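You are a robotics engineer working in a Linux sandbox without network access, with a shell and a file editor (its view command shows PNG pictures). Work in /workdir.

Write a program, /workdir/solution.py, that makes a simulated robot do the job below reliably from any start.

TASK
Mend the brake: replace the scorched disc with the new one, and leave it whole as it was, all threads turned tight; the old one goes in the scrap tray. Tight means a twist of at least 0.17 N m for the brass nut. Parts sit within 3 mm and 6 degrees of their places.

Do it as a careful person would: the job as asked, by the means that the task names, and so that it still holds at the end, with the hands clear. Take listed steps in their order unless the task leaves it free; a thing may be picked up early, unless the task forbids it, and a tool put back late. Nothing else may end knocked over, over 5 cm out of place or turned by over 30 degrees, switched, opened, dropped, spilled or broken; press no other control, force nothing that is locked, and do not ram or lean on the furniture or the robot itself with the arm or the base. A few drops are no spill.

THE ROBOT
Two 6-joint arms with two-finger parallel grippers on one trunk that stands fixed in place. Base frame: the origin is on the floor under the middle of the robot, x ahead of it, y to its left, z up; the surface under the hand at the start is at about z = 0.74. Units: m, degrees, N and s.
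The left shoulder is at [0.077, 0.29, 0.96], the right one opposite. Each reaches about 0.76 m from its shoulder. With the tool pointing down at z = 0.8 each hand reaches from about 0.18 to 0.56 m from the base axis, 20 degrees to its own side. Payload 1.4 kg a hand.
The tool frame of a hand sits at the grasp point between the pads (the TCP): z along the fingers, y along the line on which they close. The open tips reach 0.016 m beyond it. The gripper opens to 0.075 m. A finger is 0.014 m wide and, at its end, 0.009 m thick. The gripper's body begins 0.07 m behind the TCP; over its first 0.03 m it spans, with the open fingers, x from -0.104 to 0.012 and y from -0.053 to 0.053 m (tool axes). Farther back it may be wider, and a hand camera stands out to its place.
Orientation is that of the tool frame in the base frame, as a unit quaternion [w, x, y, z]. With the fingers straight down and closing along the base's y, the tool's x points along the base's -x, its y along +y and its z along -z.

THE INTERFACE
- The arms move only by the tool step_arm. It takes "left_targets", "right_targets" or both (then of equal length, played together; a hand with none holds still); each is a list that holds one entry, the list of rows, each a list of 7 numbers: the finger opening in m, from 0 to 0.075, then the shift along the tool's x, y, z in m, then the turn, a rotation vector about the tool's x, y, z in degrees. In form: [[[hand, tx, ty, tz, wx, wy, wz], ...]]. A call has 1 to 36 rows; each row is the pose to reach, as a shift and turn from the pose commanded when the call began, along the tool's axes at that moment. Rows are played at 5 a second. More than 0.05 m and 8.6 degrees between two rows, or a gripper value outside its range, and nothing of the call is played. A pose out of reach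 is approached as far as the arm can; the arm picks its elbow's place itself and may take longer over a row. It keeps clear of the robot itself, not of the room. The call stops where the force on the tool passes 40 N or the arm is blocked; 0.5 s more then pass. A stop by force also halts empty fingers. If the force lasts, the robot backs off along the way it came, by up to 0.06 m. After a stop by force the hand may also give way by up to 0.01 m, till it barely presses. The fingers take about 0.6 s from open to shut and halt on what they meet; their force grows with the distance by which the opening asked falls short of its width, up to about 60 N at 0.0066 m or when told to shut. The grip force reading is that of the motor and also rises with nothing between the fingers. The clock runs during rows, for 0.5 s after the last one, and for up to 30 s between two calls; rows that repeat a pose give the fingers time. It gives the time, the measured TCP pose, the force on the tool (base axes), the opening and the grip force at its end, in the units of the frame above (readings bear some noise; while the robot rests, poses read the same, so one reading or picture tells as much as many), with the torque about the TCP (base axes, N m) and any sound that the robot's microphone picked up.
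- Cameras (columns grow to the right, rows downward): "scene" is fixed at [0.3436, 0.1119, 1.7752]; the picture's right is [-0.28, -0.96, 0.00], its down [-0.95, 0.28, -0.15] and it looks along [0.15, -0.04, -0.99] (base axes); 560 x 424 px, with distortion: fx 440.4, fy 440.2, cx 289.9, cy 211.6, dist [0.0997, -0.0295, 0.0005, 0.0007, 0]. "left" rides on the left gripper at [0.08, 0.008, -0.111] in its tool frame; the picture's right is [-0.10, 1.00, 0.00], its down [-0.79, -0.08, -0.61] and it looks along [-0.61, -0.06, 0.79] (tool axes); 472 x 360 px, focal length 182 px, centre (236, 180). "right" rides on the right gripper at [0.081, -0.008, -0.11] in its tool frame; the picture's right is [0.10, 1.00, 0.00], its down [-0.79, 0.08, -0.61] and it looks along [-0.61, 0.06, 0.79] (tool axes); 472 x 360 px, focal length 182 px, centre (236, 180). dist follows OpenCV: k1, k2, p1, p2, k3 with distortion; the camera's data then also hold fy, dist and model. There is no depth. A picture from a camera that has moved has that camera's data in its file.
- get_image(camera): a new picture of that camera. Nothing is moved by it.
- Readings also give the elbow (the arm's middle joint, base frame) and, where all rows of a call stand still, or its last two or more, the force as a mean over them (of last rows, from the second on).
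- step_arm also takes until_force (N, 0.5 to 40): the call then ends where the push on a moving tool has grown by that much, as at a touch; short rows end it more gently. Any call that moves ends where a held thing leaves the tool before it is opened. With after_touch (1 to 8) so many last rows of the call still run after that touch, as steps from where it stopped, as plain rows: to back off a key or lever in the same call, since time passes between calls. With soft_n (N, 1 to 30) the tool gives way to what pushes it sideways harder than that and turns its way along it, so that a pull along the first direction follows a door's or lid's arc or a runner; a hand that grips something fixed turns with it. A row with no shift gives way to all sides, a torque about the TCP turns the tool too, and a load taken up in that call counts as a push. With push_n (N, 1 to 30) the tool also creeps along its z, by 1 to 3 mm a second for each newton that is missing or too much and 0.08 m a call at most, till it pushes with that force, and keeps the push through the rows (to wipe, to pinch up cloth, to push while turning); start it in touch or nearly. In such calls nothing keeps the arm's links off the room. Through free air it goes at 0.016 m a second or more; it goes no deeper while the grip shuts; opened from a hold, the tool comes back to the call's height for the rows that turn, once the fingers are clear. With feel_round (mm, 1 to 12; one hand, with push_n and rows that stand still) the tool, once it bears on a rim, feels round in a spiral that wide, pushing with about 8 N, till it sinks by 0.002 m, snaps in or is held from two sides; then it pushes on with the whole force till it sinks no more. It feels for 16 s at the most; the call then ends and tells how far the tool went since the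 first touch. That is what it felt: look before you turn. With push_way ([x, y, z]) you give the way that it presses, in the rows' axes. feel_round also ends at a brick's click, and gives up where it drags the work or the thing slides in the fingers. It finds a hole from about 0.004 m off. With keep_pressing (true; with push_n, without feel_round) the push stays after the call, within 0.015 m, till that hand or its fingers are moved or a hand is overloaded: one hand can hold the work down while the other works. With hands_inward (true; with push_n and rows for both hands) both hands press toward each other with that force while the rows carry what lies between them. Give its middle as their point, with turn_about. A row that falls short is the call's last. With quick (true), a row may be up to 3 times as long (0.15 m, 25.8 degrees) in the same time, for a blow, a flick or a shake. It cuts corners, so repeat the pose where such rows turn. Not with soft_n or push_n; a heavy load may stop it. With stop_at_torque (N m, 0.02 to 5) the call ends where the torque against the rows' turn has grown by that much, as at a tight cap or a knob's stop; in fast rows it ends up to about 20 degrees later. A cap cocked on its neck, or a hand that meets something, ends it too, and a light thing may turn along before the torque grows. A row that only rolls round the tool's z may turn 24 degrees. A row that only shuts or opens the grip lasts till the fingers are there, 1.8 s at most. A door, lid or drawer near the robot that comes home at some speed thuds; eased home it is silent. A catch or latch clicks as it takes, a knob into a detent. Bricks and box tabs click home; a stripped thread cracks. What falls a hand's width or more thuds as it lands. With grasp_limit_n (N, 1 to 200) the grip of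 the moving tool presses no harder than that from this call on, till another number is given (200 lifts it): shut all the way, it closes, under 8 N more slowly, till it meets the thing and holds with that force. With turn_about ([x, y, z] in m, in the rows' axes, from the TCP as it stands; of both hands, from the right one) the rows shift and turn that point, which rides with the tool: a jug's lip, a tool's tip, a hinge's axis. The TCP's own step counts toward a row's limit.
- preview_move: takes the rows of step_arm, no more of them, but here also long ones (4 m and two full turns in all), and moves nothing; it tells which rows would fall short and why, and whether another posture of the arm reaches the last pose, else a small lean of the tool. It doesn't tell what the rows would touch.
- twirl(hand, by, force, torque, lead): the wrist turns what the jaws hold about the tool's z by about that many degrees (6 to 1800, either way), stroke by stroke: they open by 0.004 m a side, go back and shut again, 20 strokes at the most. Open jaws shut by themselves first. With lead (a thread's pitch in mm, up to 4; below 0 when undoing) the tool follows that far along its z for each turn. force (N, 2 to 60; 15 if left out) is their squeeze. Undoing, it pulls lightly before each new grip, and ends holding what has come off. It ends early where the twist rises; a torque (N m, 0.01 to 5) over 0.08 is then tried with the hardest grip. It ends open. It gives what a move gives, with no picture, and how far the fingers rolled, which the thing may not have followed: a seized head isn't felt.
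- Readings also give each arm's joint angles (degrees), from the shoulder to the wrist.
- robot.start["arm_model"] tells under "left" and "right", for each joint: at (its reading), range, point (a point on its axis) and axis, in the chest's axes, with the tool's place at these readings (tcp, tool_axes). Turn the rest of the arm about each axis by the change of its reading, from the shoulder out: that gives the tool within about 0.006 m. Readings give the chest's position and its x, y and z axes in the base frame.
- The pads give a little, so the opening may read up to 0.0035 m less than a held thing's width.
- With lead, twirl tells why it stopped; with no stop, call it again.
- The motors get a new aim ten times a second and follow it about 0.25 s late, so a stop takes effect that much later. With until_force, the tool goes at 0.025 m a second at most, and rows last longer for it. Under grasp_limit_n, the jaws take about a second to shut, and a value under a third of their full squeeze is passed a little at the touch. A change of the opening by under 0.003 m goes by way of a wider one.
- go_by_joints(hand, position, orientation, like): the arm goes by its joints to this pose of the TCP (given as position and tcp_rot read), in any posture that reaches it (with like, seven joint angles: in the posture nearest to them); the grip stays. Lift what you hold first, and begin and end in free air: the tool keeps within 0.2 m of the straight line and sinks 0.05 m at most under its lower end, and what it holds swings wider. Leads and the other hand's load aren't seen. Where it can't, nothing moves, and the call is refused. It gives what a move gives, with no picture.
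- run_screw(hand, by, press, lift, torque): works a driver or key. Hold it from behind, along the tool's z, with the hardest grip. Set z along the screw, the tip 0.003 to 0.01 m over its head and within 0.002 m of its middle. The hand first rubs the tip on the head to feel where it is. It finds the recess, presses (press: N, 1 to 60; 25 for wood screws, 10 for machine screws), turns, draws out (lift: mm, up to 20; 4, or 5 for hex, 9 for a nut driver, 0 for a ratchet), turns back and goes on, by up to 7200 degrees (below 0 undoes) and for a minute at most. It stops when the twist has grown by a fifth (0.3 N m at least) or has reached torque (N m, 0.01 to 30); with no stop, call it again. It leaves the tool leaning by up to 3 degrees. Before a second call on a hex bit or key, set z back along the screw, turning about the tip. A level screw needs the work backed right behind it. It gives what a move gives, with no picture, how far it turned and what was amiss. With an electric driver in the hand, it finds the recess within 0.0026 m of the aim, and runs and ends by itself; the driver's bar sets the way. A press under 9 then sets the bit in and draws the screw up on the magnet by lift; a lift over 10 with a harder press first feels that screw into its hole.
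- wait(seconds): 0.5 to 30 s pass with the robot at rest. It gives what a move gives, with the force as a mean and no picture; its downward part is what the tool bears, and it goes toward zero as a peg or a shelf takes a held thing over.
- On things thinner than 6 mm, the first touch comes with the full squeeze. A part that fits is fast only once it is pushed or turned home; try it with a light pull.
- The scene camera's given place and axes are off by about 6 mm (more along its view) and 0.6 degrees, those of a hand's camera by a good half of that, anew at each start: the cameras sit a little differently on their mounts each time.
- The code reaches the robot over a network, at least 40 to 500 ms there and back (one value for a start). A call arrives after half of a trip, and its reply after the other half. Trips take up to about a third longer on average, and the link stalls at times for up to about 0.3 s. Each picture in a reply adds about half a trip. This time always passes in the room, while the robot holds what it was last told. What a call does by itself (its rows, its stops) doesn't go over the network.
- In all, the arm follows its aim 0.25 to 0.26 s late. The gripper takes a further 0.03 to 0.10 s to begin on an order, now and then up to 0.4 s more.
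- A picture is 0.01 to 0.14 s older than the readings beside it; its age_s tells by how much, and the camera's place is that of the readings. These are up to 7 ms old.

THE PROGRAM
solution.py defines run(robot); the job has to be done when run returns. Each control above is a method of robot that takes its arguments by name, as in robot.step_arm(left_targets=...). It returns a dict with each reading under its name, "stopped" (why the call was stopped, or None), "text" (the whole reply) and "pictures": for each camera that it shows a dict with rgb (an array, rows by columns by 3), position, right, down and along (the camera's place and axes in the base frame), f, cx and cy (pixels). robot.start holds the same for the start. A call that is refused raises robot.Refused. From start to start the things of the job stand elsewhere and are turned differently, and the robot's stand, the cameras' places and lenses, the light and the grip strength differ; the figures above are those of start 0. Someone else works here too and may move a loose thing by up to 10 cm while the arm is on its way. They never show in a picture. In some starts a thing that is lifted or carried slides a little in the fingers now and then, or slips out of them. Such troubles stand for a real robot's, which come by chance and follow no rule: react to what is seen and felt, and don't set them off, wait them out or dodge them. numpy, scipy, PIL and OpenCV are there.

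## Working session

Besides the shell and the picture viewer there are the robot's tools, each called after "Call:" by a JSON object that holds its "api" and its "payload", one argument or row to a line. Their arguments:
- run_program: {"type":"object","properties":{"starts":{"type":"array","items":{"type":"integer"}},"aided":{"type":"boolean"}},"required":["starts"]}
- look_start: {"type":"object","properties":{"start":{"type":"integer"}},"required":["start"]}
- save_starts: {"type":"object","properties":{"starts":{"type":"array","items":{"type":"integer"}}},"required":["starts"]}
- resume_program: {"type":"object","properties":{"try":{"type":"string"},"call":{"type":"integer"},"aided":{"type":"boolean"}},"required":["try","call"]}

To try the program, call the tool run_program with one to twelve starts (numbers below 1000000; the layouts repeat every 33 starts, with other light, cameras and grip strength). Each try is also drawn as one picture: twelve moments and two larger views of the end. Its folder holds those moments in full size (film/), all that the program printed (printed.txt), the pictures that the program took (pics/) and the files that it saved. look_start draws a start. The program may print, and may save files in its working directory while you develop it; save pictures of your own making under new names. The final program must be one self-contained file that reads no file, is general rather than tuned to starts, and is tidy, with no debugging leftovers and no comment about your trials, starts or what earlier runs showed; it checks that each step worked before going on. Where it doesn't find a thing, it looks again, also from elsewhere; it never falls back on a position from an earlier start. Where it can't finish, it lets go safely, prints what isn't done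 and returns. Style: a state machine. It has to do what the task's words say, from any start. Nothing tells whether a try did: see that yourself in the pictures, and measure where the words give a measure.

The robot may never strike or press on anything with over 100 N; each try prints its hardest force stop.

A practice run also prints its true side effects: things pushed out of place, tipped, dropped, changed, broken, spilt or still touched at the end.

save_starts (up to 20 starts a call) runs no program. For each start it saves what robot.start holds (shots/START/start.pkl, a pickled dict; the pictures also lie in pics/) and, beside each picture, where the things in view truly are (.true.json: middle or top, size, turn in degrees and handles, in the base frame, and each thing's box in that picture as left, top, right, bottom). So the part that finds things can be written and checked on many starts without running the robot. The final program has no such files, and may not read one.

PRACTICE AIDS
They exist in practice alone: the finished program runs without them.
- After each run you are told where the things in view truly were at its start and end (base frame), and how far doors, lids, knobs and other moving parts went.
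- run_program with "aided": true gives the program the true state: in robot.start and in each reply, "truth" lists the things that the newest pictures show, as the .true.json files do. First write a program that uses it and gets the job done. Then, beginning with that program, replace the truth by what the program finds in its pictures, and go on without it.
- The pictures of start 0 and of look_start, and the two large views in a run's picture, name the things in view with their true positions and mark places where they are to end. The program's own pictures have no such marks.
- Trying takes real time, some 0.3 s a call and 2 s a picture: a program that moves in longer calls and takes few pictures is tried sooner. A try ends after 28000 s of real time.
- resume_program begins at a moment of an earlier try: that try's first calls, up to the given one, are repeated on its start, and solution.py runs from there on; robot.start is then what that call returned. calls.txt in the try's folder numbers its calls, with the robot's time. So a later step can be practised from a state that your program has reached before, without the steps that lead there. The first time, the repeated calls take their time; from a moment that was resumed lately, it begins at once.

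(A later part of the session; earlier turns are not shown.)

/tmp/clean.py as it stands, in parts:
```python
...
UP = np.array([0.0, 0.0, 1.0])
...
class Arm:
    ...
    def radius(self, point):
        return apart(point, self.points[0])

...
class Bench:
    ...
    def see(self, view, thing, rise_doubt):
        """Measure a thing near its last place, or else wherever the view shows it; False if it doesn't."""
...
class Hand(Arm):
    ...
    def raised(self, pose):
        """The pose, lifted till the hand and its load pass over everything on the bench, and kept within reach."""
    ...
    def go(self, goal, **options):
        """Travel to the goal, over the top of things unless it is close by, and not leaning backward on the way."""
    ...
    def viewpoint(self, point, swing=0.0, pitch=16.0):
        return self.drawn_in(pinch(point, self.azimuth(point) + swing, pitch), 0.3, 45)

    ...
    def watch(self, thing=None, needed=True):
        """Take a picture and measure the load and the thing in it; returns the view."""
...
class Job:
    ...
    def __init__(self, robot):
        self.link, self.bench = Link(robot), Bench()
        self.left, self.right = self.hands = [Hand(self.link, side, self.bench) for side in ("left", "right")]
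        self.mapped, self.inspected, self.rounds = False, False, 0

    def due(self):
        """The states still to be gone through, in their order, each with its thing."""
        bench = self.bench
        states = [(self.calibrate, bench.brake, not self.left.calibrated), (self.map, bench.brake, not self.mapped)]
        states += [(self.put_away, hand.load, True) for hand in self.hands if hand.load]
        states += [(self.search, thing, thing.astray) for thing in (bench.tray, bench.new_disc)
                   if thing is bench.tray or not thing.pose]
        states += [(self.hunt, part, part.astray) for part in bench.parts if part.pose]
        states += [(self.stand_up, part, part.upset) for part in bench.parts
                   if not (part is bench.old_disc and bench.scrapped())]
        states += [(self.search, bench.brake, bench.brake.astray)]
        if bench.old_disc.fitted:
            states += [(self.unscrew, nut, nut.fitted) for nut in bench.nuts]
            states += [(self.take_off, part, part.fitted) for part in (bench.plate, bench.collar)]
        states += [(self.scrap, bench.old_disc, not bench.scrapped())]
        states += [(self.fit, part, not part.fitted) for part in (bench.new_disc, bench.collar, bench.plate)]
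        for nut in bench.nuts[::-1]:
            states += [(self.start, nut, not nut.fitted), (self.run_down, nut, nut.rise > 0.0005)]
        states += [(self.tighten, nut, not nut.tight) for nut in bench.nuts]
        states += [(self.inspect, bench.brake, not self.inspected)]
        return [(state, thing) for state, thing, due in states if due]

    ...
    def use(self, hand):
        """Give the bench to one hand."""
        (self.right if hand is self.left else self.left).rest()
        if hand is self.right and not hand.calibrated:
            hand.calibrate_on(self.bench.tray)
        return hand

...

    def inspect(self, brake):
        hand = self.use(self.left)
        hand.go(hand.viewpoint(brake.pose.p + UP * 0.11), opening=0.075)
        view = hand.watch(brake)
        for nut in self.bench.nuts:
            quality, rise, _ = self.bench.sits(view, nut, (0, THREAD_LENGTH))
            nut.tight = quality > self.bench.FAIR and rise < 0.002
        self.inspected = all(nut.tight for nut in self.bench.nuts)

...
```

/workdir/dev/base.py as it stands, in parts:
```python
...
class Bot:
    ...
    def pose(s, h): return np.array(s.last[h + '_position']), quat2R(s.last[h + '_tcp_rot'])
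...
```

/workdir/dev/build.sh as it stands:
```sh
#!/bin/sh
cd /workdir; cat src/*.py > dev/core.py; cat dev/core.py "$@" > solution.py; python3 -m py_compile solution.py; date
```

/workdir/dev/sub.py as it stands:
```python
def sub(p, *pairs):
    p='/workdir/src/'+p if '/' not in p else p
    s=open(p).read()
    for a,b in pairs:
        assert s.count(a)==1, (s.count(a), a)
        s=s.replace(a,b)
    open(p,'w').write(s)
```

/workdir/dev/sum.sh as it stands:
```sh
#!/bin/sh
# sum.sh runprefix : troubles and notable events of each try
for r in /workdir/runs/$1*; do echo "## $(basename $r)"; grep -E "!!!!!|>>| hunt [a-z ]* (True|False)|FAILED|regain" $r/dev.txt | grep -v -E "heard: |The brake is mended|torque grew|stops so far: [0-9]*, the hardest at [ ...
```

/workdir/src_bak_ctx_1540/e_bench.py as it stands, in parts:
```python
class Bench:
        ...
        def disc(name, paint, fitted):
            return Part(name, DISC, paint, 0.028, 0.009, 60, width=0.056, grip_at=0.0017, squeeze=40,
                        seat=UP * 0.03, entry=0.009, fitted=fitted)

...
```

```bash
cd /workdir/dev; python3 - <<'EOF'
from sub import sub
sub('h_job.py',
("        self.mapped, self.inspected, self.rounds = False, False, 0\n",
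 "        self.mapped, self.checked, self.inspected, self.rounds = False, False, False, 0\n"),
("        states += [(self.inspect, bench.brake, not self.inspected)]\n",
 "        states += [(self.check_tray, bench.old_disc, not self.checked), (self.inspect, bench.brake, not self.inspected)]\n"),
("    def inspect(self, brake):\n",
 '''    def check_tray(self, disc):
        """Look once more at the tray and the disc in it; what has left its place is then looked for."""
        hands = [hand for hand in self.hands if hand.calibrated]
        hand = self.use(min(hands, key=lambda hand: hand.radius(disc.pose.p)))
        hand.go(hand.raised(hand.viewpoint(disc.pose.p + UP * 0.065, pitch=20)), opening=0.075)
        self.checked = True
        hand.watch(self.bench.tray, needed=False)
        hand.watch(disc)

    def inspect(self, brake):
'''))
EOF
cd /workdir; dev/build.sh; cp solution.py /tmp/clean.py; awk 'length>120' /tmp/clean.py; cat dev/mock.py | head -120
```

```text
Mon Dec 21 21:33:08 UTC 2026
"""Offline logic check: ideal arms with friction, ideal vision, simple contacts."""
import sys, os, pickle, importlib.util, numpy as np, time
sys.path.insert(0, '/workdir/dev'); from lay import truth
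spec = importlib.util.spec_from_file_location('sol', os.environ.get('SOL', '/workdir/solution.py')); os.makedirs('/tmp/mock', exist_ok=True); os.chdir('/tmp/mock')
S = importlib.util.module_from_spec(spec); sys.modules['sol'] = S; spec.loader.exec_module(S)
from sol import UP, TABLE, Pose, standing, apart, wrap, norm
rng = np.random.default_rng(0)
class W: pass
class Obj:
    def __init__(s, name, shape, paint, pose, width=0, height=0, sym=0): s.__dict__.update(locals()); s.rise = None
def world(n):
    T = {t['name']: t for t in truth(n)}
    P = lambda name, dy: standing(S.at_height(np.array(T[name]['centre']), TABLE), T[name]['yaw'] + dy)
    B = P('brake body', 90); at = lambda p: B @ Pose(p)
    W.brake, W.tray = Obj('brake', None, 'any', B, sym=120), Obj('tray', S.TRAY, 'yellow', P('scrap tray', 0), sym=90)
    W.parts = [Obj('new', S.DISC, 'green', P('new disc', 90), .056, .009, 60), Obj('old', S.SCORCHED, 'dark', at(UP * .03), .056, .009, 0),
               Obj('collar', S.COLLAR, 'red', at(UP * .039), .026, .01), Obj('plate', S.PLATE, 'any', at(UP * .039), .04, .018, 120)]
    for st in S.STUDS: o = Obj('nut', S.NUT, 'yellow', at(st + UP * .045), .024, .026); o.rise = 0; W.parts.append(o)
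    W.all = [W.brake, W.tray] + W.parts
def fit(self, shape, guess, spread, pivot, reaches=None):
    if not shape.solids: return .6, guess
    c = [o for o in W.all if o.shape is shape] or [W.brake]; o = min(c, key=lambda o: norm(o.pose.p - guess.p))
    d = wrap(o.pose.yaw() - guess.yaw(), o.sym) if o.sym else 0
    if norm(o.pose.p - guess.p) > .015 or abs(d) > 12: return .2, guess
    return .6, standing(o.pose.p + rng.normal(size=3) * .0002, guess.yaw() + d)
def spots(self, paint, radius, height):
    out = []
    for o in W.all:
        u = self.project(o.pose.p); r = {'tray': .051, 'brake': .041, 'plate': .04}.get(o.name, o.width * .425)
        if o.paint == paint and abs(r - radius) < .004 and o.pose.p[2] < .75 and 20 < u[0] < 450 and 10 < u[1] < 300: out.append(S.at_height(o.pose.p + rng.normal(size=3) * .003, TABLE))
    return out
def bare(self, view, near=None):
    G = S.GRID; b = W.brake.pose.p; m = (G[..., 0] > b[0] - .15) & (G[..., 0] < b[0] + .2) & (G[..., 1] < b[1] + .38)
    for o in W.all:
        if o.pose.p[2] < .75: m &= np.hypot(G[..., 0] - o.pose.p[0], G[..., 1] - o.pose.p[1]) > {'tray': .07, 'brake': .06, 'plate': .047}.get(o.name, o.width / 2)
    self.bare = m
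S.save = S.checkpoint = lambda *a: None
S.View.fit, S.View.spots, S.Bench.note_bare_table = fit, spots, bare
def support(o):
    p = o.pose.p
    if apart(p, W.brake.pose.p) < .06: return TABLE + {'new': .03, 'old': .03, 'collar': .039, 'plate': .039, 'nut': .051}[o.name]
    return TABLE + (.004 if apart(p, W.tray.pose.p) < .05 else 0)
def push(a, z):
    q = a.q.copy()
    for _ in range(4):
        T, J = a.chain(q, True); d = J[2] / a.STIFFNESS; q = q + d * (z - T.p[2]) / (J[2] @ d)
    return q
class Robot:
    class Refused(Exception): pass
    def __init__(s, n):
        s.start = pickle.load(open(f'/workdir/shots/{n}/start.pkl', 'rb')); s.o = dict(s.start); s.calls = s.pics = 0
        s.arms = {h: S.Arm(S.Link(s), h) for h in ('left', 'right')}; s.C = {h: a.chain(a.q) for h, a in s.arms.items()}; s.held = {h: None for h in s.arms}; s.pitches = set()
    def step_arm(s, **kw):
        o = dict(s.o); o['tq'] = 0; o['text'] = ''; o['stopped'] = None; s.calls += 1
        for h, a in s.arms.items():
            if h + '_targets' not in kw: continue
            rows = np.array(kw[h + '_targets'][0]); assert len(rows) <= 36; C = s.C[h]; last = C; k = 3 if kw.get('quick') else 1; F = 0
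            for r in rows:
                P = C @ Pose(r[1:4], S.turn(r[4:])); d = last.step_to(P); assert norm(d[:3]) < .05 * k and norm(d[3:]) < 8.6 * k and 0 <= r[0] <= .075; last = P
                T0 = a.chain(a.q); tip = T0.apply(S.FINGERTIP)
                if r[0] > .01: s.held[h] = None
                elif not s.held[h]:
                    c = [x for x in W.parts if apart(x.pose.p, tip) < .008 and -.001 < tip[2] - x.pose.p[2] < x.height]
                    if c: x = max(c, key=lambda x: x.pose.p[2]); s.held[h] = x, T0.inverse() @ x.pose; s.pitches.add((h[0], x.name, round(180 - T0.tilt())))
                    else: print('   MISSED GRIP', tip)
                qc = a.solve(P, a.command); assert qc is not None, P.p
                a.command = qc; a.q = np.clip(a.q, qc - a.friction(qc), qc + a.friction(qc)); T = a.chain(a.q); F = 0
                if s.held[h]:
                    x, rel = s.held[h]; x.pose = T @ rel; dy = wrap(T.yaw() - T0.yaw())
                    if x.name == 'nut' and x.rise is None and dy < -2 and apart(x.pose.p, W.brake.pose.p) < .06 and x.pose.p[2] < .7915: x.rise = .006
                    if x.rise is not None:
                        x.rise += dy / 360e3
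                        if x.rise < 0: x.rise = 0; o['stopped'] = 'torque' if 'stop_at_torque' in kw else None; o['tq'] = .3
                        if x.rise > .006: x.rise = None
                    dz = max(0, support(x) - x.pose.p[2]) if x.rise is None else TABLE + .045 + x.rise - x.pose.p[2]
                    if dz: F = dz * 700 - 3; a.q = push(a, T.p[2] + dz); x.pose = a.chain(a.q) @ rel
                    if x.rise is not None: x.pose = W.brake.pose @ Pose(min(S.STUDS, key=lambda st: apart(W.brake.pose.apply(st), x.pose.p)) + UP * (.045 + x.rise))
                    if x.name == 'collar' and F > 8: o['text'] = 'heard: click'
                if o['stopped']: last = a.chain(a.q); a.command = a.q; break
            s.C[h] = last; q = np.zeros(7); q[a.JOINTS] = a.q
            o[h + '_joint angles'] = list(q); o[h + '_position'] = list(a.chain(a.q).p); o[h + '_opening'] = s.held[h][0].width - .0015 if s.held[h] else rows[-1][0]; o['clock'] = round(o['clock'] + .7 + .2 * len(rows), 1)
            o[h + '_wrist_force'] = [0, 0, F]; o[h + '_moment'] = [0, 0, o['tq']]
        s.o = o; return o
    def get_image(s, camera): s.pics += 1; return {'text': '', 'pictures': s.start['pictures']}
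for n in map(int, sys.argv[1:]):
    world(n); t = time.time(); R = Robot(n); print('start', n, end=' '); S.run(R)
    print('   clock', R.o['clock'], 'calls', R.calls, 'pics', R.pics, 'cpu %.0f' % (time.time() - t), sorted(R.pitches), flush=True)
```

```bash
cd /workdir/dev; python3 - <<'EOF'
from sub import sub
sub('h_job.py',
('''        self.checked = True
        hand.watch(self.bench.tray, needed=False)
        hand.watch(disc)
''','''        view = hand.watch(self.bench.tray)
        self.checked, disc.astray = True, not self.bench.see(view, disc, 3)
'''),
("        states += [(self.check_tray, bench.old_disc, not self.checked), (self.inspect, bench.brake, not self.inspected)]\n",
 "        states += [(self.check_tray, bench.old_disc, not self.checked)]\n        states += [(self.inspect, bench.brake, not self.inspected)]\n"))
EOF
cd /workdir; dev/build.sh; cp solution.py /tmp/clean.py; awk 'length>120' /tmp/clean.py; cd dev; export OMP_NUM_THREADS=1; (SOL=/tmp/clean.py timeout 550 python3 mock.py 25 26 27 28 29 30 > /tmp/m1.txt 2>&1 &  SOL=/tmp/clean.py timeout 550 python3 mock.py 31 32 0 1 2 3 > /tmp/m2.txt 2>&1; wait); cut -c1-150 /tmp/m1.txt /tmp/m2.txt
```

```text
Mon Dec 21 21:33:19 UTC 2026
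start 25 The brake is mended.
   clock 1172.1 calls 399 pics 158 cpu 15 [('l', 'collar', 24), ('l', 'new', 24), ('l', 'nut', 12), ('l', 'old', 24), ('l', 'plate', 24)]
start 26 take_off: the fingers do not hold the end plate
hunt: the end plate is not in sight
The brake is mended.
   clock 1264.3 calls 429 pics 181 cpu 36 [('l', 'collar', 24), ('l', 'new', 32), ('l', 'nut', 12), ('l', 'old', 24), ('l', 'plate', 24)]
start 27 The brake is mended.
   clock 1171.4 calls 402 pics 158 cpu 14 [('l', 'collar', 24), ('l', 'new', 24), ('l', 'nut', 12), ('l', 'old', 28), ('l', 'plate', 24)]
start 28 The brake is mended.
   clock 1412.3 calls 451 pics 180 cpu 16 [('l', 'collar', 24), ('l', 'new', 24), ('l', 'nut', 12), ('l', 'nut', 28), ('l', 'old', 24), ('l', 'plate',
start 29 The brake is mended.
   clock 1437.0 calls 462 pics 183 cpu 15 [('l', 'collar', 24), ('l', 'new', 24), ('l', 'nut', 12), ('l', 'nut', 36), ('l', 'old', 24), ('l', 'plate',
start 30 The brake is mended.
   clock 1410.2 calls 450 pics 180 cpu 14 [('l', 'collar', 24), ('l', 'new', 24), ('l', 'nut', 12), ('l', 'nut', 28), ('l', 'old', 24), ('l', 'plate',
start 31 The brake is mended.
   clock 1415.9 calls 453 pics 180 cpu 18 [('l', 'collar', 24), ('l', 'new', 24), ('l', 'nut', 12), ('l', 'nut', 28), ('l', 'old', 32), ('l', 'plate',
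start 32 The brake is mended.
   clock 1437.6 calls 466 pics 186 cpu 17 [('l', 'collar', 24), ('l', 'new', 24), ('l', 'nut', 12), ('l', 'nut', 28), ('l', 'old', 24), ('l', 'plate',
start 0 The brake is mended.
   clock 1398.7 calls 449 pics 178 cpu 16 [('l', 'collar', 24), ('l', 'new', 24), ('l', 'nut', 12), ('l', 'nut', 28), ('l', 'nut', 32), ('l', 'old', 2
start 1 The brake is mended.
   clock 1576.8 calls 488 pics 190 cpu 16 [('l', 'collar', 24), ('l', 'new', 24), ('l', 'nut', 12), ('l', 'nut', 16), ('l', 'nut', 24), ('l', 'nut', 3
start 2 The brake is mended.
   clock 1573.1 calls 481 pics 189 cpu 17 [('l', 'collar', 24), ('l', 'new', 36), ('l', 'nut', 12), ('l', 'nut', 16), ('l', 'nut', 24), ('l', 'nut', 3
start 3 The brake is mended.
   clock 1494.0 calls 460 pics 176 cpu 15 [('l', 'collar', 24), ('l', 'new', 24), ('l', 'nut', 12), ('l', 'nut', 16), ('l', 'nut', 20), ('l', 'nut', 3
```

```bash
cd /workdir; cp -r src src_bak_2140; dev/build.sh dev/log.py
```

```text
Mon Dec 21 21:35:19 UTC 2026
```

Call:
{"api": "run_program", "payload": {
  "starts": [322,323,324,325,326,327,328,329,330,331,332,335],
  "aided": true
}}

```text
start 322: the program ran to its end; ended at 1472 s after 625 calls; force stops 0; side effects: none; picture: runs/029_start322/film.png
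truly, at the start (base frame, m): new disc middle [0.538, 0.087, 0.744], turned -167.0 degrees; end plate middle [0.505, 0.21, 0.788], turned -90.0 degrees; brass nut middle [0.544, 0.21, 0.798], turned -90.0 degrees; brass nut middle [0.486, 0.244, 0.798], turned -90.0 degrees; brass nut middle [0.486, 0.176, 0.798], turned -90.0 degrees; scrap tray top [0.464, -0.05, 0.744], turned -88.0 degrees; scrap tray middle [0.464, -0.05, 0.754], turned -88.0 degrees; brake body middle [0.505, 0.21, 0.767], turned -90.0 degrees; steel cycloid disc middle [0.434, -0.349, 0.744], turned -55.0 degrees
truly, at the end (base frame, m): end plate middle [0.505, 0.21, 0.788], turned -90.0 degrees; brass nut middle [0.545, 0.21, 0.798], turned -24.0 degrees; brass nut middle [0.486, 0.244, 0.798], turned 18.0 degrees; brass nut middle [0.486, 0.177, 0.798], turned 22.0 degrees; scorched disc middle [0.465, -0.046, 0.748], turned -70.0 degrees; scrap tray top [0.464, -0.05, 0.744], turned -88.0 degrees; bronze cycloid disc middle [0.435, -0.449, 0.744], turned -75.0 degrees; steel cycloid disc middle [0.434, -0.349, 0.744], turned -55.0 degrees; brake body middle [0.506, 0.21, 0.767], turned -90.0 degrees; eccentric cam middle [0.525, -0.4, 0.744], turned 20.0 degrees; eccentric cam middle [0.525, -0.46, 0.744], turned -50.0 degrees; output flange middle [0.535, -0.33, 0.769], turned -80.0 degrees; reducer base middle [0.495, -0.6, 0.761], turned -90.0 degrees
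The brake is mended.

start 323: the program ran to its end; ended at 1436 s after 623 calls; force stops 0; side effects: none; picture: runs/029_start323/film.png
truly, at the start (base frame, m): new disc middle [0.626, 0.125, 0.744], turned -179.0 degrees; end plate middle [0.455, 0.16, 0.788], turned -90.0 degrees; brass nut middle [0.494, 0.16, 0.798], turned -90.0 degrees; brass nut middle [0.436, 0.194, 0.798], turned -90.0 degrees; brass nut middle [0.436, 0.126, 0.798], turned -90.0 degrees; scrap tray top [0.501, 0.005, 0.744], turned 103.0 degrees; brake body middle [0.455, 0.16, 0.767], turned -90.0 degrees; scrap tray middle [0.501, 0.005, 0.754], turned 103.0 degrees; steel cycloid disc middle [0.384, -0.399, 0.744], turned -55.0 degrees
truly, at the end (base frame, m): end plate middle [0.455, 0.16, 0.788], turned -91.0 degrees; brass nut middle [0.494, 0.16, 0.798], turned 10.0 degrees; brass nut middle [0.436, 0.194, 0.798], turned 13.0 degrees; brass nut middle [0.435, 0.127, 0.798], turned 24.0 degrees; scorched disc middle [0.502, 0.008, 0.748], turned -64.0 degrees; scrap tray top [0.501, 0.005, 0.744], turned 103.0 degrees; steel cycloid disc middle [0.384, -0.399, 0.744], turned -55.0 degrees; bronze cycloid disc middle [0.385, -0.499, 0.744], turned -75.0 degrees; brake body middle [0.455, 0.16, 0.767], turned -91.0 degrees; output flange middle [0.485, -0.38, 0.769], turned -80.0 degrees; eccentric cam middle [0.475, -0.45, 0.744], turned 20.0 degrees; eccentric cam middle [0.475, -0.51, 0.744], turned -50.0 degrees; reducer base middle [0.445, -0.65, 0.761], turned -90.0 degrees; reducer cover middle [0.59, -0.47, 0.75], turned -86.0 degrees; scrap tray middle [0.501, 0.005, 0.754], turned 103.0 degrees
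start: the left arm was stopped: stopped in row 9 (left hand): the held thing left the tool; the commanded pose is now the measured one
The brake is mended.

start 324: the program ran to its end; ended at 1914 s after 819 calls; force stops 0; side effects: none; picture: runs/029_start324/film.png
truly, at the start (base frame, m): new disc middle [0.308, 0.048, 0.744], turned -168.0 degrees; end plate middle [0.455, 0.16, 0.788], turned -90.0 degrees; brass nut middle [0.494, 0.16, 0.798], turned -90.0 degrees; brass nut middle [0.436, 0.194, 0.798], turned -90.0 degrees; brass nut middle [0.436, 0.126, 0.798], turned -90.0 degrees; scrap tray top [0.402, -0.163, 0.744], turned -107.0 degrees; scrap tray middle [0.402, -0.163, 0.754], turned -107.0 degrees; brake body middle [0.455, 0.16, 0.767], turned -90.0 degrees; steel cycloid disc middle [0.384, -0.399, 0.744], turned -55.0 degrees; output flange middle [0.485, -0.38, 0.769], turned -80.0 degrees
truly, at the end (base frame, m): end plate middle [0.455, 0.161, 0.788], turned -91.0 degrees; brass nut middle [0.494, 0.16, 0.798], turned 46.0 degrees; brass nut middle [0.436, 0.195, 0.798], turned -108.0 degrees; brass nut middle [0.434, 0.127, 0.798], turned 70.0 degrees; scorched disc middle [0.406, -0.171, 0.748], turned -86.0 degrees; scrap tray top [0.402, -0.163, 0.744], turned -107.0 degrees; steel cycloid disc middle [0.384, -0.399, 0.744], turned -55.0 degrees; bronze cycloid disc middle [0.385, -0.499, 0.744], turned -75.0 degrees; brake body middle [0.455, 0.161, 0.767], turned -91.0 degrees; output flange middle [0.485, -0.38, 0.769], turned -80.0 degrees; eccentric cam middle [0.475, -0.45, 0.744], turned 20.0 degrees; eccentric cam middle [0.475, -0.51, 0.744], turned -50.0 degrees; door lever middle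 [0.089, 0.622, 1.021], turned to -0.0 degrees (shut 0.0, open 40.0); scrap tray middle [0.402, -0.163, 0.754], turned -107.0 degrees; reducer base middle [0.445, -0.65, 0.761], turned -90.0 degrees; reducer cover middle [0.59, -0.47, 0.75], turned -86.0 degrees
truly, parts that move: door lever turns from 0 (shut) to 40 (open) degrees: -0 at the start, -0 to -0 on the way, -0 at the end
unscrew: the left arm was stopped: stopped in row 11 (left hand): the held thing left the tool; the commanded pose is now the measured one
unscrew: the left arm was stopped: stopped in row 13 (left hand): the held thing left the tool; the commanded pose is now the measured one
take_off: the left arm was stopped: stopped in row 10 (left hand): the held thing left the tool; the commanded pose is now the measured one
start: the left arm was stopped: stopped in row 10 (left hand): the held thing left the tool; the commanded pose is now the measured one
The brake is mended.

start 325: the program ran to its end; ended at 1799 s after 704 calls; force stops 0; side effects: none; picture: runs/029_start325/film.png
truly, at the start (base frame, m): new disc middle [0.456, -0.075, 0.744], turned -3.0 degrees; end plate middle [0.505, 0.11, 0.788], turned -90.0 degrees; brass nut middle [0.544, 0.11, 0.798], turned -90.0 degrees; brass nut middle [0.485, 0.144, 0.798], turned -90.0 degrees; brass nut middle [0.485, 0.076, 0.798], turned -90.0 degrees; scrap tray top [0.597, -0.169, 0.744], turned -65.0 degrees; brake body middle [0.505, 0.11, 0.767], turned -90.0 degrees; scrap tray middle [0.597, -0.169, 0.754], turned -65.0 degrees
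truly, at the end (base frame, m): end plate middle [0.505, 0.111, 0.788], turned -91.0 degrees; brass nut middle [0.544, 0.11, 0.798], turned -165.0 degrees; brass nut middle [0.486, 0.145, 0.798], turned 25.0 degrees; brass nut middle [0.485, 0.077, 0.798], turned 17.0 degrees; scorched disc middle [0.597, -0.17, 0.748], turned -97.0 degrees; scrap tray top [0.597, -0.169, 0.744], turned -65.0 degrees; steel cycloid disc middle [0.434, -0.449, 0.744], turned -55.0 degrees; bronze cycloid disc middle [0.435, -0.549, 0.744], turned -75.0 degrees; brake body middle [0.505, 0.111, 0.767], turned -91.0 degrees; output flange middle [0.535, -0.43, 0.769], turned -80.0 degrees; eccentric cam middle [0.525, -0.5, 0.744], turned 20.0 degrees; eccentric cam middle [0.525, -0.56, 0.744], turned -50.0 degrees
truly, parts that move: door lever turns from 0 (shut) to 40 (open) degrees: -0 at the start, -0 to -0 on the way, -0 at the end
The brake is mended.

start 326: the program ran to its end; ended at 2058 s after 780 calls; force stops 0; side effects: none; picture: runs/029_start326/film.png
truly, at the start (base frame, m): new disc middle [0.561, 0.056, 0.744], turned 153.0 degrees; end plate middle [0.555, 0.21, 0.788], turned -90.0 degrees; brass nut middle [0.594, 0.21, 0.798], turned -90.0 degrees; brass nut middle [0.535, 0.244, 0.798], turned -90.0 degrees; brass nut middle [0.535, 0.176, 0.798], turned -90.0 degrees; scrap tray top [0.601, -0.064, 0.744], turned -101.0 degrees; door lever middle [0.189, 0.672, 1.021], turned to -0.0 degrees (shut 0.0, open 40.0); door middle [-0.1, 0.672, 0.999], turned to 0.0 degrees (shut 0.0, open 100.0); scrap tray middle [0.601, -0.064, 0.754], turned -101.0 degrees; steel cycloid disc middle [0.484, -0.349, 0.744], turned -55.0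 degrees; brake body middle [0.555, 0.21, 0.767], turned -90.0 degrees
truly, at the end (base frame, m): end plate middle [0.554, 0.21, 0.788], turned -91.0 degrees; brass nut middle [0.593, 0.209, 0.798], turned -69.0 degrees; brass nut middle [0.536, 0.245, 0.798], turned 15.0 degrees; brass nut middle [0.534, 0.177, 0.798], turned -49.0 degrees; scorched disc middle [0.6, -0.063, 0.748], turned -83.0 degrees; scrap tray top [0.601, -0.064, 0.744], turned -101.0 degrees; bronze cycloid disc middle [0.485, -0.449, 0.744], turned -75.0 degrees; steel cycloid disc middle [0.484, -0.349, 0.744], turned -55.0 degrees; brake body middle [0.554, 0.21, 0.767], turned -91.0 degrees; output flange middle [0.585, -0.33, 0.769], turned -80.0 degrees; reducer base middle [0.545, -0.6, 0.761], turned -90.0 degrees
truly, parts that move: door lever turns from 0 (shut) to 40 (open) degrees: -0 at the start, -0 to -0 on the way, -0 at the end; door turns from 0 (shut) to 100 (open) degrees: 0 at the start, 0 to 0 on the way, 0 at the end
start: the nut is not where it was
The brake is mended.

start 327: the program ran to its end; ended at 1913 s after 681 calls; force stops 0; side effects: none; picture: runs/029_start327/film.png
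truly, at the start (base frame, m): new disc middle [0.504, -0.034, 0.744], turned -101.0 degrees; end plate middle [0.505, 0.11, 0.788], turned -90.0 degrees; brass nut middle [0.544, 0.11, 0.798], turned -90.0 degrees; brass nut middle [0.486, 0.144, 0.798], turned -90.0 degrees; brass nut middle [0.486, 0.076, 0.798], turned -90.0 degrees; scrap tray top [0.616, -0.178, 0.744], turned -107.0 degrees; brake body middle [0.505, 0.11, 0.767], turned -90.0 degrees; scrap tray middle [0.616, -0.178, 0.754], turned -107.0 degrees; steel cycloid disc middle [0.434, -0.449, 0.744], turned -55.0 degrees; door lever middle [0.139, 0.572, 1.021], turned to -0.0 degrees (shut 0.0, open 40.0); output flange middle [0.535, -0.43, 0.769], turned -80.0 degrees
truly, at the end (base frame, m): end plate middle [0.506, 0.11, 0.788], turned -92.0 degrees; brass nut middle [0.545, 0.108, 0.798], turned -71.0 degrees; brass nut middle [0.487, 0.144, 0.798], turned 18.0 degrees; brass nut middle [0.485, 0.077, 0.798], turned 23.0 degrees; scorched disc middle [0.617, -0.179, 0.748], turned -99.0 degrees; scrap tray top [0.616, -0.178, 0.744], turned -107.0 degrees; door lever middle [0.139, 0.572, 1.021], turned to -0.0 degrees (shut 0.0, open 40.0); steel cycloid disc middle [0.434, -0.449, 0.744], turned -55.0 degrees; bronze cycloid disc middle [0.435, -0.549, 0.744], turned -75.0 degrees; brake body middle [0.506, 0.11, 0.767], turned -92.0 degrees; output flange middle [0.535, -0.43, 0.769], turned -80.0 degrees; eccentric cam middle [0.525, -0.5, 0.744], turned 20.0 degrees; eccentric cam middle [0.525, -0.56, 0.744], turned -50.0 degrees
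truly, parts that move: door lever turns from 0 (shut) to 40 (open) degrees: -0 at the start, -0 to -0 on the way, -0 at the end
unscrew: the left arm was stopped: out of reach
The brake is mended.

start 328: the program ran to its end; ended at 2133 s after 826 calls; force stops 0; side effects: none; picture: runs/029_start328/film.png
truly, at the start (base frame, m): new disc middle [0.434, -0.212, 0.744], turned -104.0 degrees; end plate middle [0.505, 0.11, 0.788], turned -90.0 degrees; brass nut middle [0.544, 0.11, 0.798], turned -90.0 degrees; brass nut middle [0.486, 0.144, 0.798], turned -90.0 degrees; brass nut middle [0.486, 0.076, 0.798], turned -90.0 degrees; scrap tray top [0.542, -0.054, 0.744], turned -68.0 degrees; brake body middle [0.505, 0.11, 0.767], turned -90.0 degrees; scrap tray middle [0.542, -0.054, 0.754], turned -68.0 degrees; steel cycloid disc middle [0.434, -0.449, 0.744], turned -55.0 degrees; output flange middle [0.535, -0.43, 0.769], turned -80.0 degrees
truly, at the end (base frame, m): end plate middle [0.505, 0.111, 0.788], turned -91.0 degrees; brass nut middle [0.544, 0.11, 0.798], turned -47.0 degrees; brass nut middle [0.486, 0.144, 0.798], turned 23.0 degrees; brass nut middle [0.485, 0.077, 0.798], turned 20.0 degrees; scorched disc middle [0.543, -0.053, 0.748], turned -69.0 degrees; scrap tray top [0.542, -0.054, 0.744], turned -68.0 degrees; steel cycloid disc middle [0.434, -0.449, 0.744], turned -55.0 degrees; bronze cycloid disc middle [0.435, -0.549, 0.744], turned -75.0 degrees; output flange middle [0.535, -0.43, 0.769], turned -80.0 degrees; brake body middle [0.505, 0.11, 0.767], turned -91.0 degrees; eccentric cam middle [0.525, -0.5, 0.744], turned 20.0 degrees; eccentric cam middle [0.525, -0.56, 0.744],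 turned -50.0 degrees
truly, parts that move: door lever turns from 0 (shut) to 40 (open) degrees: -0 at the start, -0 to -0 on the way, -0 at the end
fit: the left arm was stopped: stopped in row 8 (left hand): the held thing left the tool; the commanded pose is now the measured one
fit: the end plate does not go on
The brake is mended.

start 329: the program ran to its end; ended at 1888 s after 745 calls; force stops 0; side effects: none; picture: runs/029_start329/film.png
truly, at the start (base frame, m): new disc middle [0.577, -0.065, 0.744], turned -140.0 degrees; end plate middle [0.505, 0.11, 0.788], turned -90.0 degrees; brass nut middle [0.544, 0.11, 0.798], turned -90.0 degrees; brass nut middle [0.485, 0.144, 0.798], turned -90.0 degrees; brass nut middle [0.485, 0.076, 0.798], turned -90.0 degrees; scrap tray top [0.446, -0.184, 0.744], turned -61.0 degrees; brake body middle [0.505, 0.11, 0.767], turned -90.0 degrees; scrap tray middle [0.446, -0.184, 0.754], turned -61.0 degrees
truly, at the end (base frame, m): end plate middle [0.505, 0.11, 0.788], turned -90.0 degrees; brass nut middle [0.545, 0.11, 0.798], turned -47.0 degrees; brass nut middle [0.486, 0.144, 0.798], turned 15.0 degrees; brass nut middle [0.486, 0.076, 0.798], turned 22.0 degrees; scorched disc middle [0.446, -0.183, 0.748], turned -84.0 degrees; scrap tray top [0.446, -0.184, 0.744], turned -61.0 degrees; steel cycloid disc middle [0.434, -0.449, 0.744], turned -55.0 degrees; bronze cycloid disc middle [0.435, -0.549, 0.744], turned -75.0 degrees; output flange middle [0.535, -0.43, 0.769], turned -80.0 degrees; brake body middle [0.506, 0.11, 0.767], turned -90.0 degrees; eccentric cam middle [0.525, -0.5, 0.744], turned 20.0 degrees; scrap tray middle [0.446, -0.184, 0.754],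 turned -61.0 degrees; eccentric cam middle [0.525, -0.56, 0.744], turned -50.0 degrees; reducer base middle [0.495, -0.7, 0.761], turned -90.0 degrees
truly, parts that move: door lever turns from 0 (shut) to 40 (open) degrees: -0 at the start, -0 to -0 on the way, -0 at the end
fit: the new disc cannot be taken where it is
fit: the right arm was stopped: stopped in row 13 (right hand): the held thing left the tool; the commanded pose is now the measured one
The brake is mended.

start 330: the program ran to its end; ended at 1804 s after 722 calls; force stops 0; side effects: none; picture: runs/029_start330/film.png
truly, at the start (base frame, m): new disc middle [0.394, -0.026, 0.744], turned 19.0 degrees; end plate middle [0.505, 0.11, 0.788], turned -90.0 degrees; brass nut middle [0.544, 0.11, 0.798], turned -90.0 degrees; brass nut middle [0.485, 0.144, 0.798], turned -90.0 degrees; brass nut middle [0.485, 0.076, 0.798], turned -90.0 degrees; scrap tray top [0.509, -0.149, 0.744], turned 159.0 degrees; brake body middle [0.505, 0.11, 0.767], turned -90.0 degrees; scrap tray middle [0.509, -0.149, 0.754], turned 159.0 degrees; steel cycloid disc middle [0.434, -0.449, 0.744], turned -55.0 degrees; door lever middle [0.139, 0.572, 1.021], turned to -0.0 degrees (shut 0.0, open 40.0); output flange middle [0.535, -0.43, 0.769], turned -80.0 degrees
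truly, at the end (base frame, m): end plate middle [0.505, 0.111, 0.788], turned -92.0 degrees; brass nut middle [0.544, 0.109, 0.798], turned -55.0 degrees; brass nut middle [0.487, 0.145, 0.798], turned 23.0 degrees; brass nut middle [0.484, 0.078, 0.798], turned 20.0 degrees; scorched disc middle [0.509, -0.149, 0.748], turned -97.0 degrees; scrap tray top [0.509, -0.149, 0.744], turned 159.0 degrees; door lever middle [0.139, 0.572, 1.021], turned to -0.0 degrees (shut 0.0, open 40.0); steel cycloid disc middle [0.434, -0.449, 0.744], turned -55.0 degrees; bronze cycloid disc middle [0.435, -0.549, 0.744], turned -75.0 degrees; output flange middle [0.535, -0.43, 0.769], turned -80.0 degrees; eccentric cam middle [0.525, -0.5, 0.744], turned 20.0 degrees; brake body middle [0.505, 0.111, 0.767], turned -92.0 degrees; eccentric cam middle [0.525, -0.56, 0.744], turned -50.0 degrees; reducer base middle [0.495, -0.7, 0.761], turned -90.0 degrees; scrap tray middle [0.509, -0.149, 0.754], turned 159.0 degrees
truly, parts that move: door lever turns from 0 (shut) to 40 (open) degrees: -0 at the start, -0 to -0 on the way, -0 at the end
scrap: the right hand does not get a steady sight of the scrap tray
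scrap: the right hand does not get a steady sight of the scrap tray
The brake is mended.

start 331: the program ran to its end; ended at 1893 s after 740 calls; force stops 0; side effects: none; picture: runs/029_start331/film.png
truly, at the start (base frame, m): new disc middle [0.472, -0.062, 0.744], turned 179.0 degrees; end plate middle [0.505, 0.06, 0.788], turned -90.0 degrees; brass nut middle [0.544, 0.06, 0.798], turned -90.0 degrees; brass nut middle [0.486, 0.094, 0.798], turned -90.0 degrees; brass nut middle [0.486, 0.026, 0.798], turned -90.0 degrees; scorched disc middle [0.505, 0.06, 0.774], turned -90.0 degrees; scrap tray top [0.478, -0.222, 0.744], turned -82.0 degrees; brake body middle [0.505, 0.06, 0.767], turned -90.0 degrees; scrap tray middle [0.478, -0.222, 0.754], turned -82.0 degrees; steel cycloid disc middle [0.434, -0.499, 0.744], turned -55.0 degrees
truly, at the end (base frame, m): new disc middle [0.506, 0.064, 0.774], turned 153.0 degrees; end plate middle [0.506, 0.063, 0.788], turned -88.0 degrees; brass nut middle [0.545, 0.064, 0.798], turned -69.0 degrees; brass nut middle [0.486, 0.097, 0.798], turned 20.0 degrees; brass nut middle [0.487, 0.029, 0.798], turned -35.0 degrees; scorched disc middle [0.476, -0.222, 0.748], turned -104.0 degrees; scrap tray top [0.478, -0.222, 0.744], turned -82.0 degrees; door lever middle [0.139, 0.522, 1.021], turned to -0.0 degrees (shut 0.0, open 40.0); steel cycloid disc middle [0.434, -0.499, 0.744], turned -55.0 degrees; bronze cycloid disc middle [0.434, -0.599, 0.744], turned -75.0 degrees; output flange middle [0.535, -0.48, 0.769], turned -80.0 degrees; scrap tray middle [0.478, -0.222, 0.754], turned -82.0 degrees; eccentric cam middle [0.525, -0.55, 0.744], turned 20.0 degrees; brake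 body middle [0.506, 0.063, 0.767], turned -88.0 degrees; eccentric cam middle [0.525, -0.61, 0.744], turned -50.0 degrees
truly, parts that move: door lever turns from 0 (shut) to 40 (open) degrees: -0 at the start, -0 to -0 on the way, -0 at the end
fit: the end plate is not where it was
The brake is mended.

start 332: the program ran to its end; ended at 1800 s after 727 calls; force stops 1, the hardest at 40 N; side effects: none; picture: runs/029_start332/film.png
truly, at the start (base frame, m): new disc middle [0.551, -0.043, 0.744], turned -157.0 degrees; end plate middle [0.505, 0.06, 0.788], turned -90.0 degrees; brass nut middle [0.544, 0.06, 0.798], turned -90.0 degrees; brass nut middle [0.486, 0.094, 0.798], turned -90.0 degrees; brass nut middle [0.486, 0.026, 0.798], turned -90.0 degrees; scrap tray top [0.483, -0.165, 0.744], turned -166.0 degrees; scrap tray middle [0.483, -0.165, 0.754], turned -166.0 degrees; brake body middle [0.505, 0.06, 0.767], turned -90.0 degrees; steel cycloid disc middle [0.434, -0.499, 0.744], turned -55.0 degrees
truly, at the end (base frame, m): end plate middle [0.505, 0.063, 0.788], turned -88.0 degrees; brass nut middle [0.544, 0.065, 0.798], turned -77.0 degrees; brass nut middle [0.485, 0.097, 0.798], turned 24.0 degrees; brass nut middle [0.487, 0.029, 0.798], turned -11.0 degrees; scorched disc middle [0.484, -0.165, 0.748], turned -97.0 degrees; scrap tray top [0.483, -0.165, 0.744], turned -166.0 degrees; steel cycloid disc middle [0.434, -0.499, 0.744], turned -55.0 degrees; bronze cycloid disc middle [0.434, -0.599, 0.744], turned -75.0 degrees; output flange middle [0.535, -0.48, 0.769], turned -80.0 degrees; brake body middle [0.505, 0.064, 0.767], turned -88.0 degrees; eccentric cam middle [0.525, -0.55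, 0.744], turned 20.0 degrees; eccentric cam middle [0.525, -0.61, 0.744], turned -50.0 degrees; scrap tray middle [0.483, -0.165, 0.754], turned -166.0 degrees
truly, parts that move: door lever turns from 0 (shut) to 40 (open) degrees: -0 at the start, -0 to -0 on the way, -0 at the end
run_down: the left arm was stopped: stopped in row 4 (left hand): the force on the tool passed its limit at 40 N (the readings are from after the stop); the commanded pose is now the measured one
The brake is mended.

start 335: the program ran to its end; ended at 1415 s after 619 calls; force stops 0; side effects: none; picture: runs/029_start335/film.png
truly, at the start (base frame, m): new disc middle [0.402, 0.104, 0.744], turned -139.0 degrees; end plate middle [0.455, 0.21, 0.788], turned -90.0 degrees; brass nut middle [0.494, 0.21, 0.798], turned -90.0 degrees; brass nut middle [0.436, 0.244, 0.798], turned -90.0 degrees; brass nut middle [0.436, 0.176, 0.798], turned -90.0 degrees; scrap tray top [0.42, -0.038, 0.744], turned -107.0 degrees; scrap tray middle [0.42, -0.038, 0.754], turned -107.0 degrees; brake body middle [0.455, 0.21, 0.767], turned -90.0 degrees; steel cycloid disc middle [0.384, -0.349, 0.744], turned -55.0 degrees
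truly, at the end (base frame, m): end plate middle [0.454, 0.21, 0.788], turned -90.0 degrees; brass nut middle [0.494, 0.209, 0.798], turned 20.0 degrees; brass nut middle [0.436, 0.244, 0.798], turned 22.0 degrees; brass nut middle [0.435, 0.176, 0.798], turned 6.0 degrees; scorched disc middle [0.422, -0.037, 0.748], turned -73.0 degrees; scrap tray top [0.42, -0.038, 0.744], turned -107.0 degrees; bronze cycloid disc middle [0.385, -0.449, 0.744], turned -75.0 degrees; steel cycloid disc middle [0.384, -0.349, 0.744], turned -55.0 degrees; brake body middle [0.455, 0.21, 0.767], turned -91.0 degrees; eccentric cam middle [0.475, -0.4, 0.744], turned 20.0 degrees; eccentric cam middle [0.475, -0.46, 0.744], turned -50.0 degrees; output flange middle [0.485, -0.33, 0.769], turned -80.0 degrees; reducer base middle [0.445, -0.6, 0.761], turned -90.0 degrees; reducer cover middle [0.59, -0.42, 0.75], turned -86.0 degrees; ball bearing middle [0.575, -0.56, 0.745], turned 180.0 degrees; scrap tray middle [0.42, -0.038, 0.754], turned -107.0 degrees
fit: the brake is not where it was
The brake is mended.
```

```bash
cd /workdir; dev/sum.sh 029 | cut -c1-170
```

```text
## 029_start322
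## 029_start323
440 !!!!! start: stopped in row 9 (left hand): the held thing left the tool
453 hunt nut True 4 views 336 fits [0.83 0.83 0.83 0.83 0.83 0.83] 397.1 288.1 737.9 y0.0 t0.8
453 regain nut upset False fitted False
## 029_start324
82 !!!!! unscrew: stopped in row 11 (left hand): the held thing left the tool
95 hunt nut True 4 views 336 fits [0.85 0.85 0.85 0.85 0.85 0.86] 437.5 183.7 795.6 y0.0 t1.8
103 hunt nut True 4 views 336 fits [0.83 0.83 0.83 0.83 0.83 0.83] 437.4 184.4 796.8 y0.0 t1.3
103 regain nut upset True fitted False
178 !!!!! unscrew: stopped in row 13 (left hand): the held thing left the tool
191 hunt nut True 4 views 336 fits [0.82 0.82 0.82 0.82 0.82 0.83] 422.1 275.6 767.0 y0.0 t178.8
199 hunt nut True 4 views 336 fits [0.81 0.81 0.81 0.81 0.81 0.81] 421.0 275.3 765.3 y0.0 t178.5
199 regain nut upset True fitted False
229 hunt nut True 4 views 336 fits [0.83 0.83 0.84 0.84 0.84 0.84] 355.9 387.1 746.1 y15.4 t72.2
229 regain nut upset True fitted False
327 !!!!! take_off: stopped in row 10 (left hand): the held thing left the tool
340 hunt end plate True 4 views 256 fits [0.75 0.75 0.75 0.75 0.75 0.75] 432.0 177.1 789.9 y12.7 t4.9
348 hunt end plate True 4 views 248 fits [0.7 0.7 0.7 0.7 0.7 0.71] 432.9 177.2 791.4 y-227.2 t4.6
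348 regain end plate upset True fitted False
501 !!!!! start: stopped in row 10 (left hand): the held thing left the tool
514 hunt nut True 4 views 336 fits [0.82 0.82 0.82 0.82 0.82 0.82] 500.7 279.6 766.3 y0.0 t178.8
## 029_start325
675 >> step_arm left hand out of reach, approached as far as the arm can: row 1 (row 1: the arm can't take that pose from this posture; short by 0.0 m
685 >> step_arm left hand out of reach, approached as far as the arm can: row 1 (row 1: the arm can't take that pose from this posture; short by 0.0 m
696 >> step_arm left hand out of reach, approached as far as the arm can: row 1 (row 1: the arm can't take that pose from this posture; short by 0.0 m
## 029_start326
597 see nut FAILED q [0.02 0.02 0.02 0.02 0.02 0.39 0.36] 523.4 346.2 740.1 y-79.9 t0.2
597 !!!!! start: the nut is not where it was
606 hunt nut True 4 views 336 fits [0.77 0.77 0.77 0.77 0.77 0.78] 575.3 305.2 748.5 y-217.1 t77.7
614 hunt nut True 4 views 336 fits [0.75 0.75 0.75 0.76 0.76 0.76] 577.1 305.5 747.9 y-220.1 t75.5
614 regain nut upset True fitted False
639 hunt nut True 4 views 336 fits [0.81 0.81 0.81 0.82 0.82 0.82] 446.5 395.6 751.1 y-257.6 t89.4
639 regain nut upset True fitted False
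## 029_start327
138 >> step_arm left hand out of reach, approached as far as the arm can: row 1 (row 1: the arm can't take that pose from this posture; short by 0.0 m
138 !!!!! unscrew: out of reach
## 029_start328
394 !!!!! fit: stopped in row 8 (left hand): the held thing left the tool
407 hunt end plate True 4 views 184 fits [0.61 0.61 0.61 0.61 0.61 0.61] 441.0 355.2 737.5 y-0.1 t0.5
407 regain end plate upset False fitted False
519 !!!!! fit: the end plate does not go on
803 >> step_arm left hand out of reach, approached as far as the arm can: row 1 (row 1: the arm can't take that pose from this posture; short by 0.0 m
## 029_start329
297 !!!!! fit: the new disc cannot be taken where it is
326 !!!!! fit: the right arm was stopped: stopped in row 13 (right hand): the held thing left the tool
340 hunt new disc True 4 views 212 fits [0.9 0.9 0.9 0.9 0.9 0.91] 448.2 -15.8 740.7 y11.4 t0.4
340 regain new disc upset False fitted False
## 029_start330
315 !!!!! scrap: the right hand does not get a steady sight of the scrap tray
334 !!!!! scrap: the right hand does not get a steady sight of the scrap tray
424 >> step_arm left hand out of reach, approached as far as the arm can: row 1 (row 1: the arm can't take that pose from this posture; short by 0.0 m
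## 029_start331
414 see end plate FAILED q [0.04 0.06 0.06 0.08 0.08 0.36 0.36] 434.4 281.9 738.4 y57.4 t0.4
414 !!!!! fit: the end plate is not where it was
423 hunt end plate True 4 views 192 fits [0.61 0.61 0.61 0.62 0.62 0.62] 491.5 326.2 737.9 y0.6 t0.4
431 hunt end plate True 4 views 80 fits [0.6 0.61 0.61 0.61 0.61 0.61] 492.1 325.9 739.0 y0.4 t0.5
431 regain end plate upset False fitted False
## 029_start332
466 >> step_arm stops so far: 1, the hardest at 40 N | stopped in row 4 (left hand): the force on the tool passed its limit at 40 N (the readings are 
466 !!!!! run_down: stopped in row 4 (left hand): the force on the tool passed its limit at 40 N (the readings are from after the stop)
## 029_start335
362 see brake FAILED q [0.39 0.38 0.39 0.14 0.13 0.39 0.39] 454.6 208.7 739.7 y0.6 t0.2
362 !!!!! fit: the brake is not where it was
```

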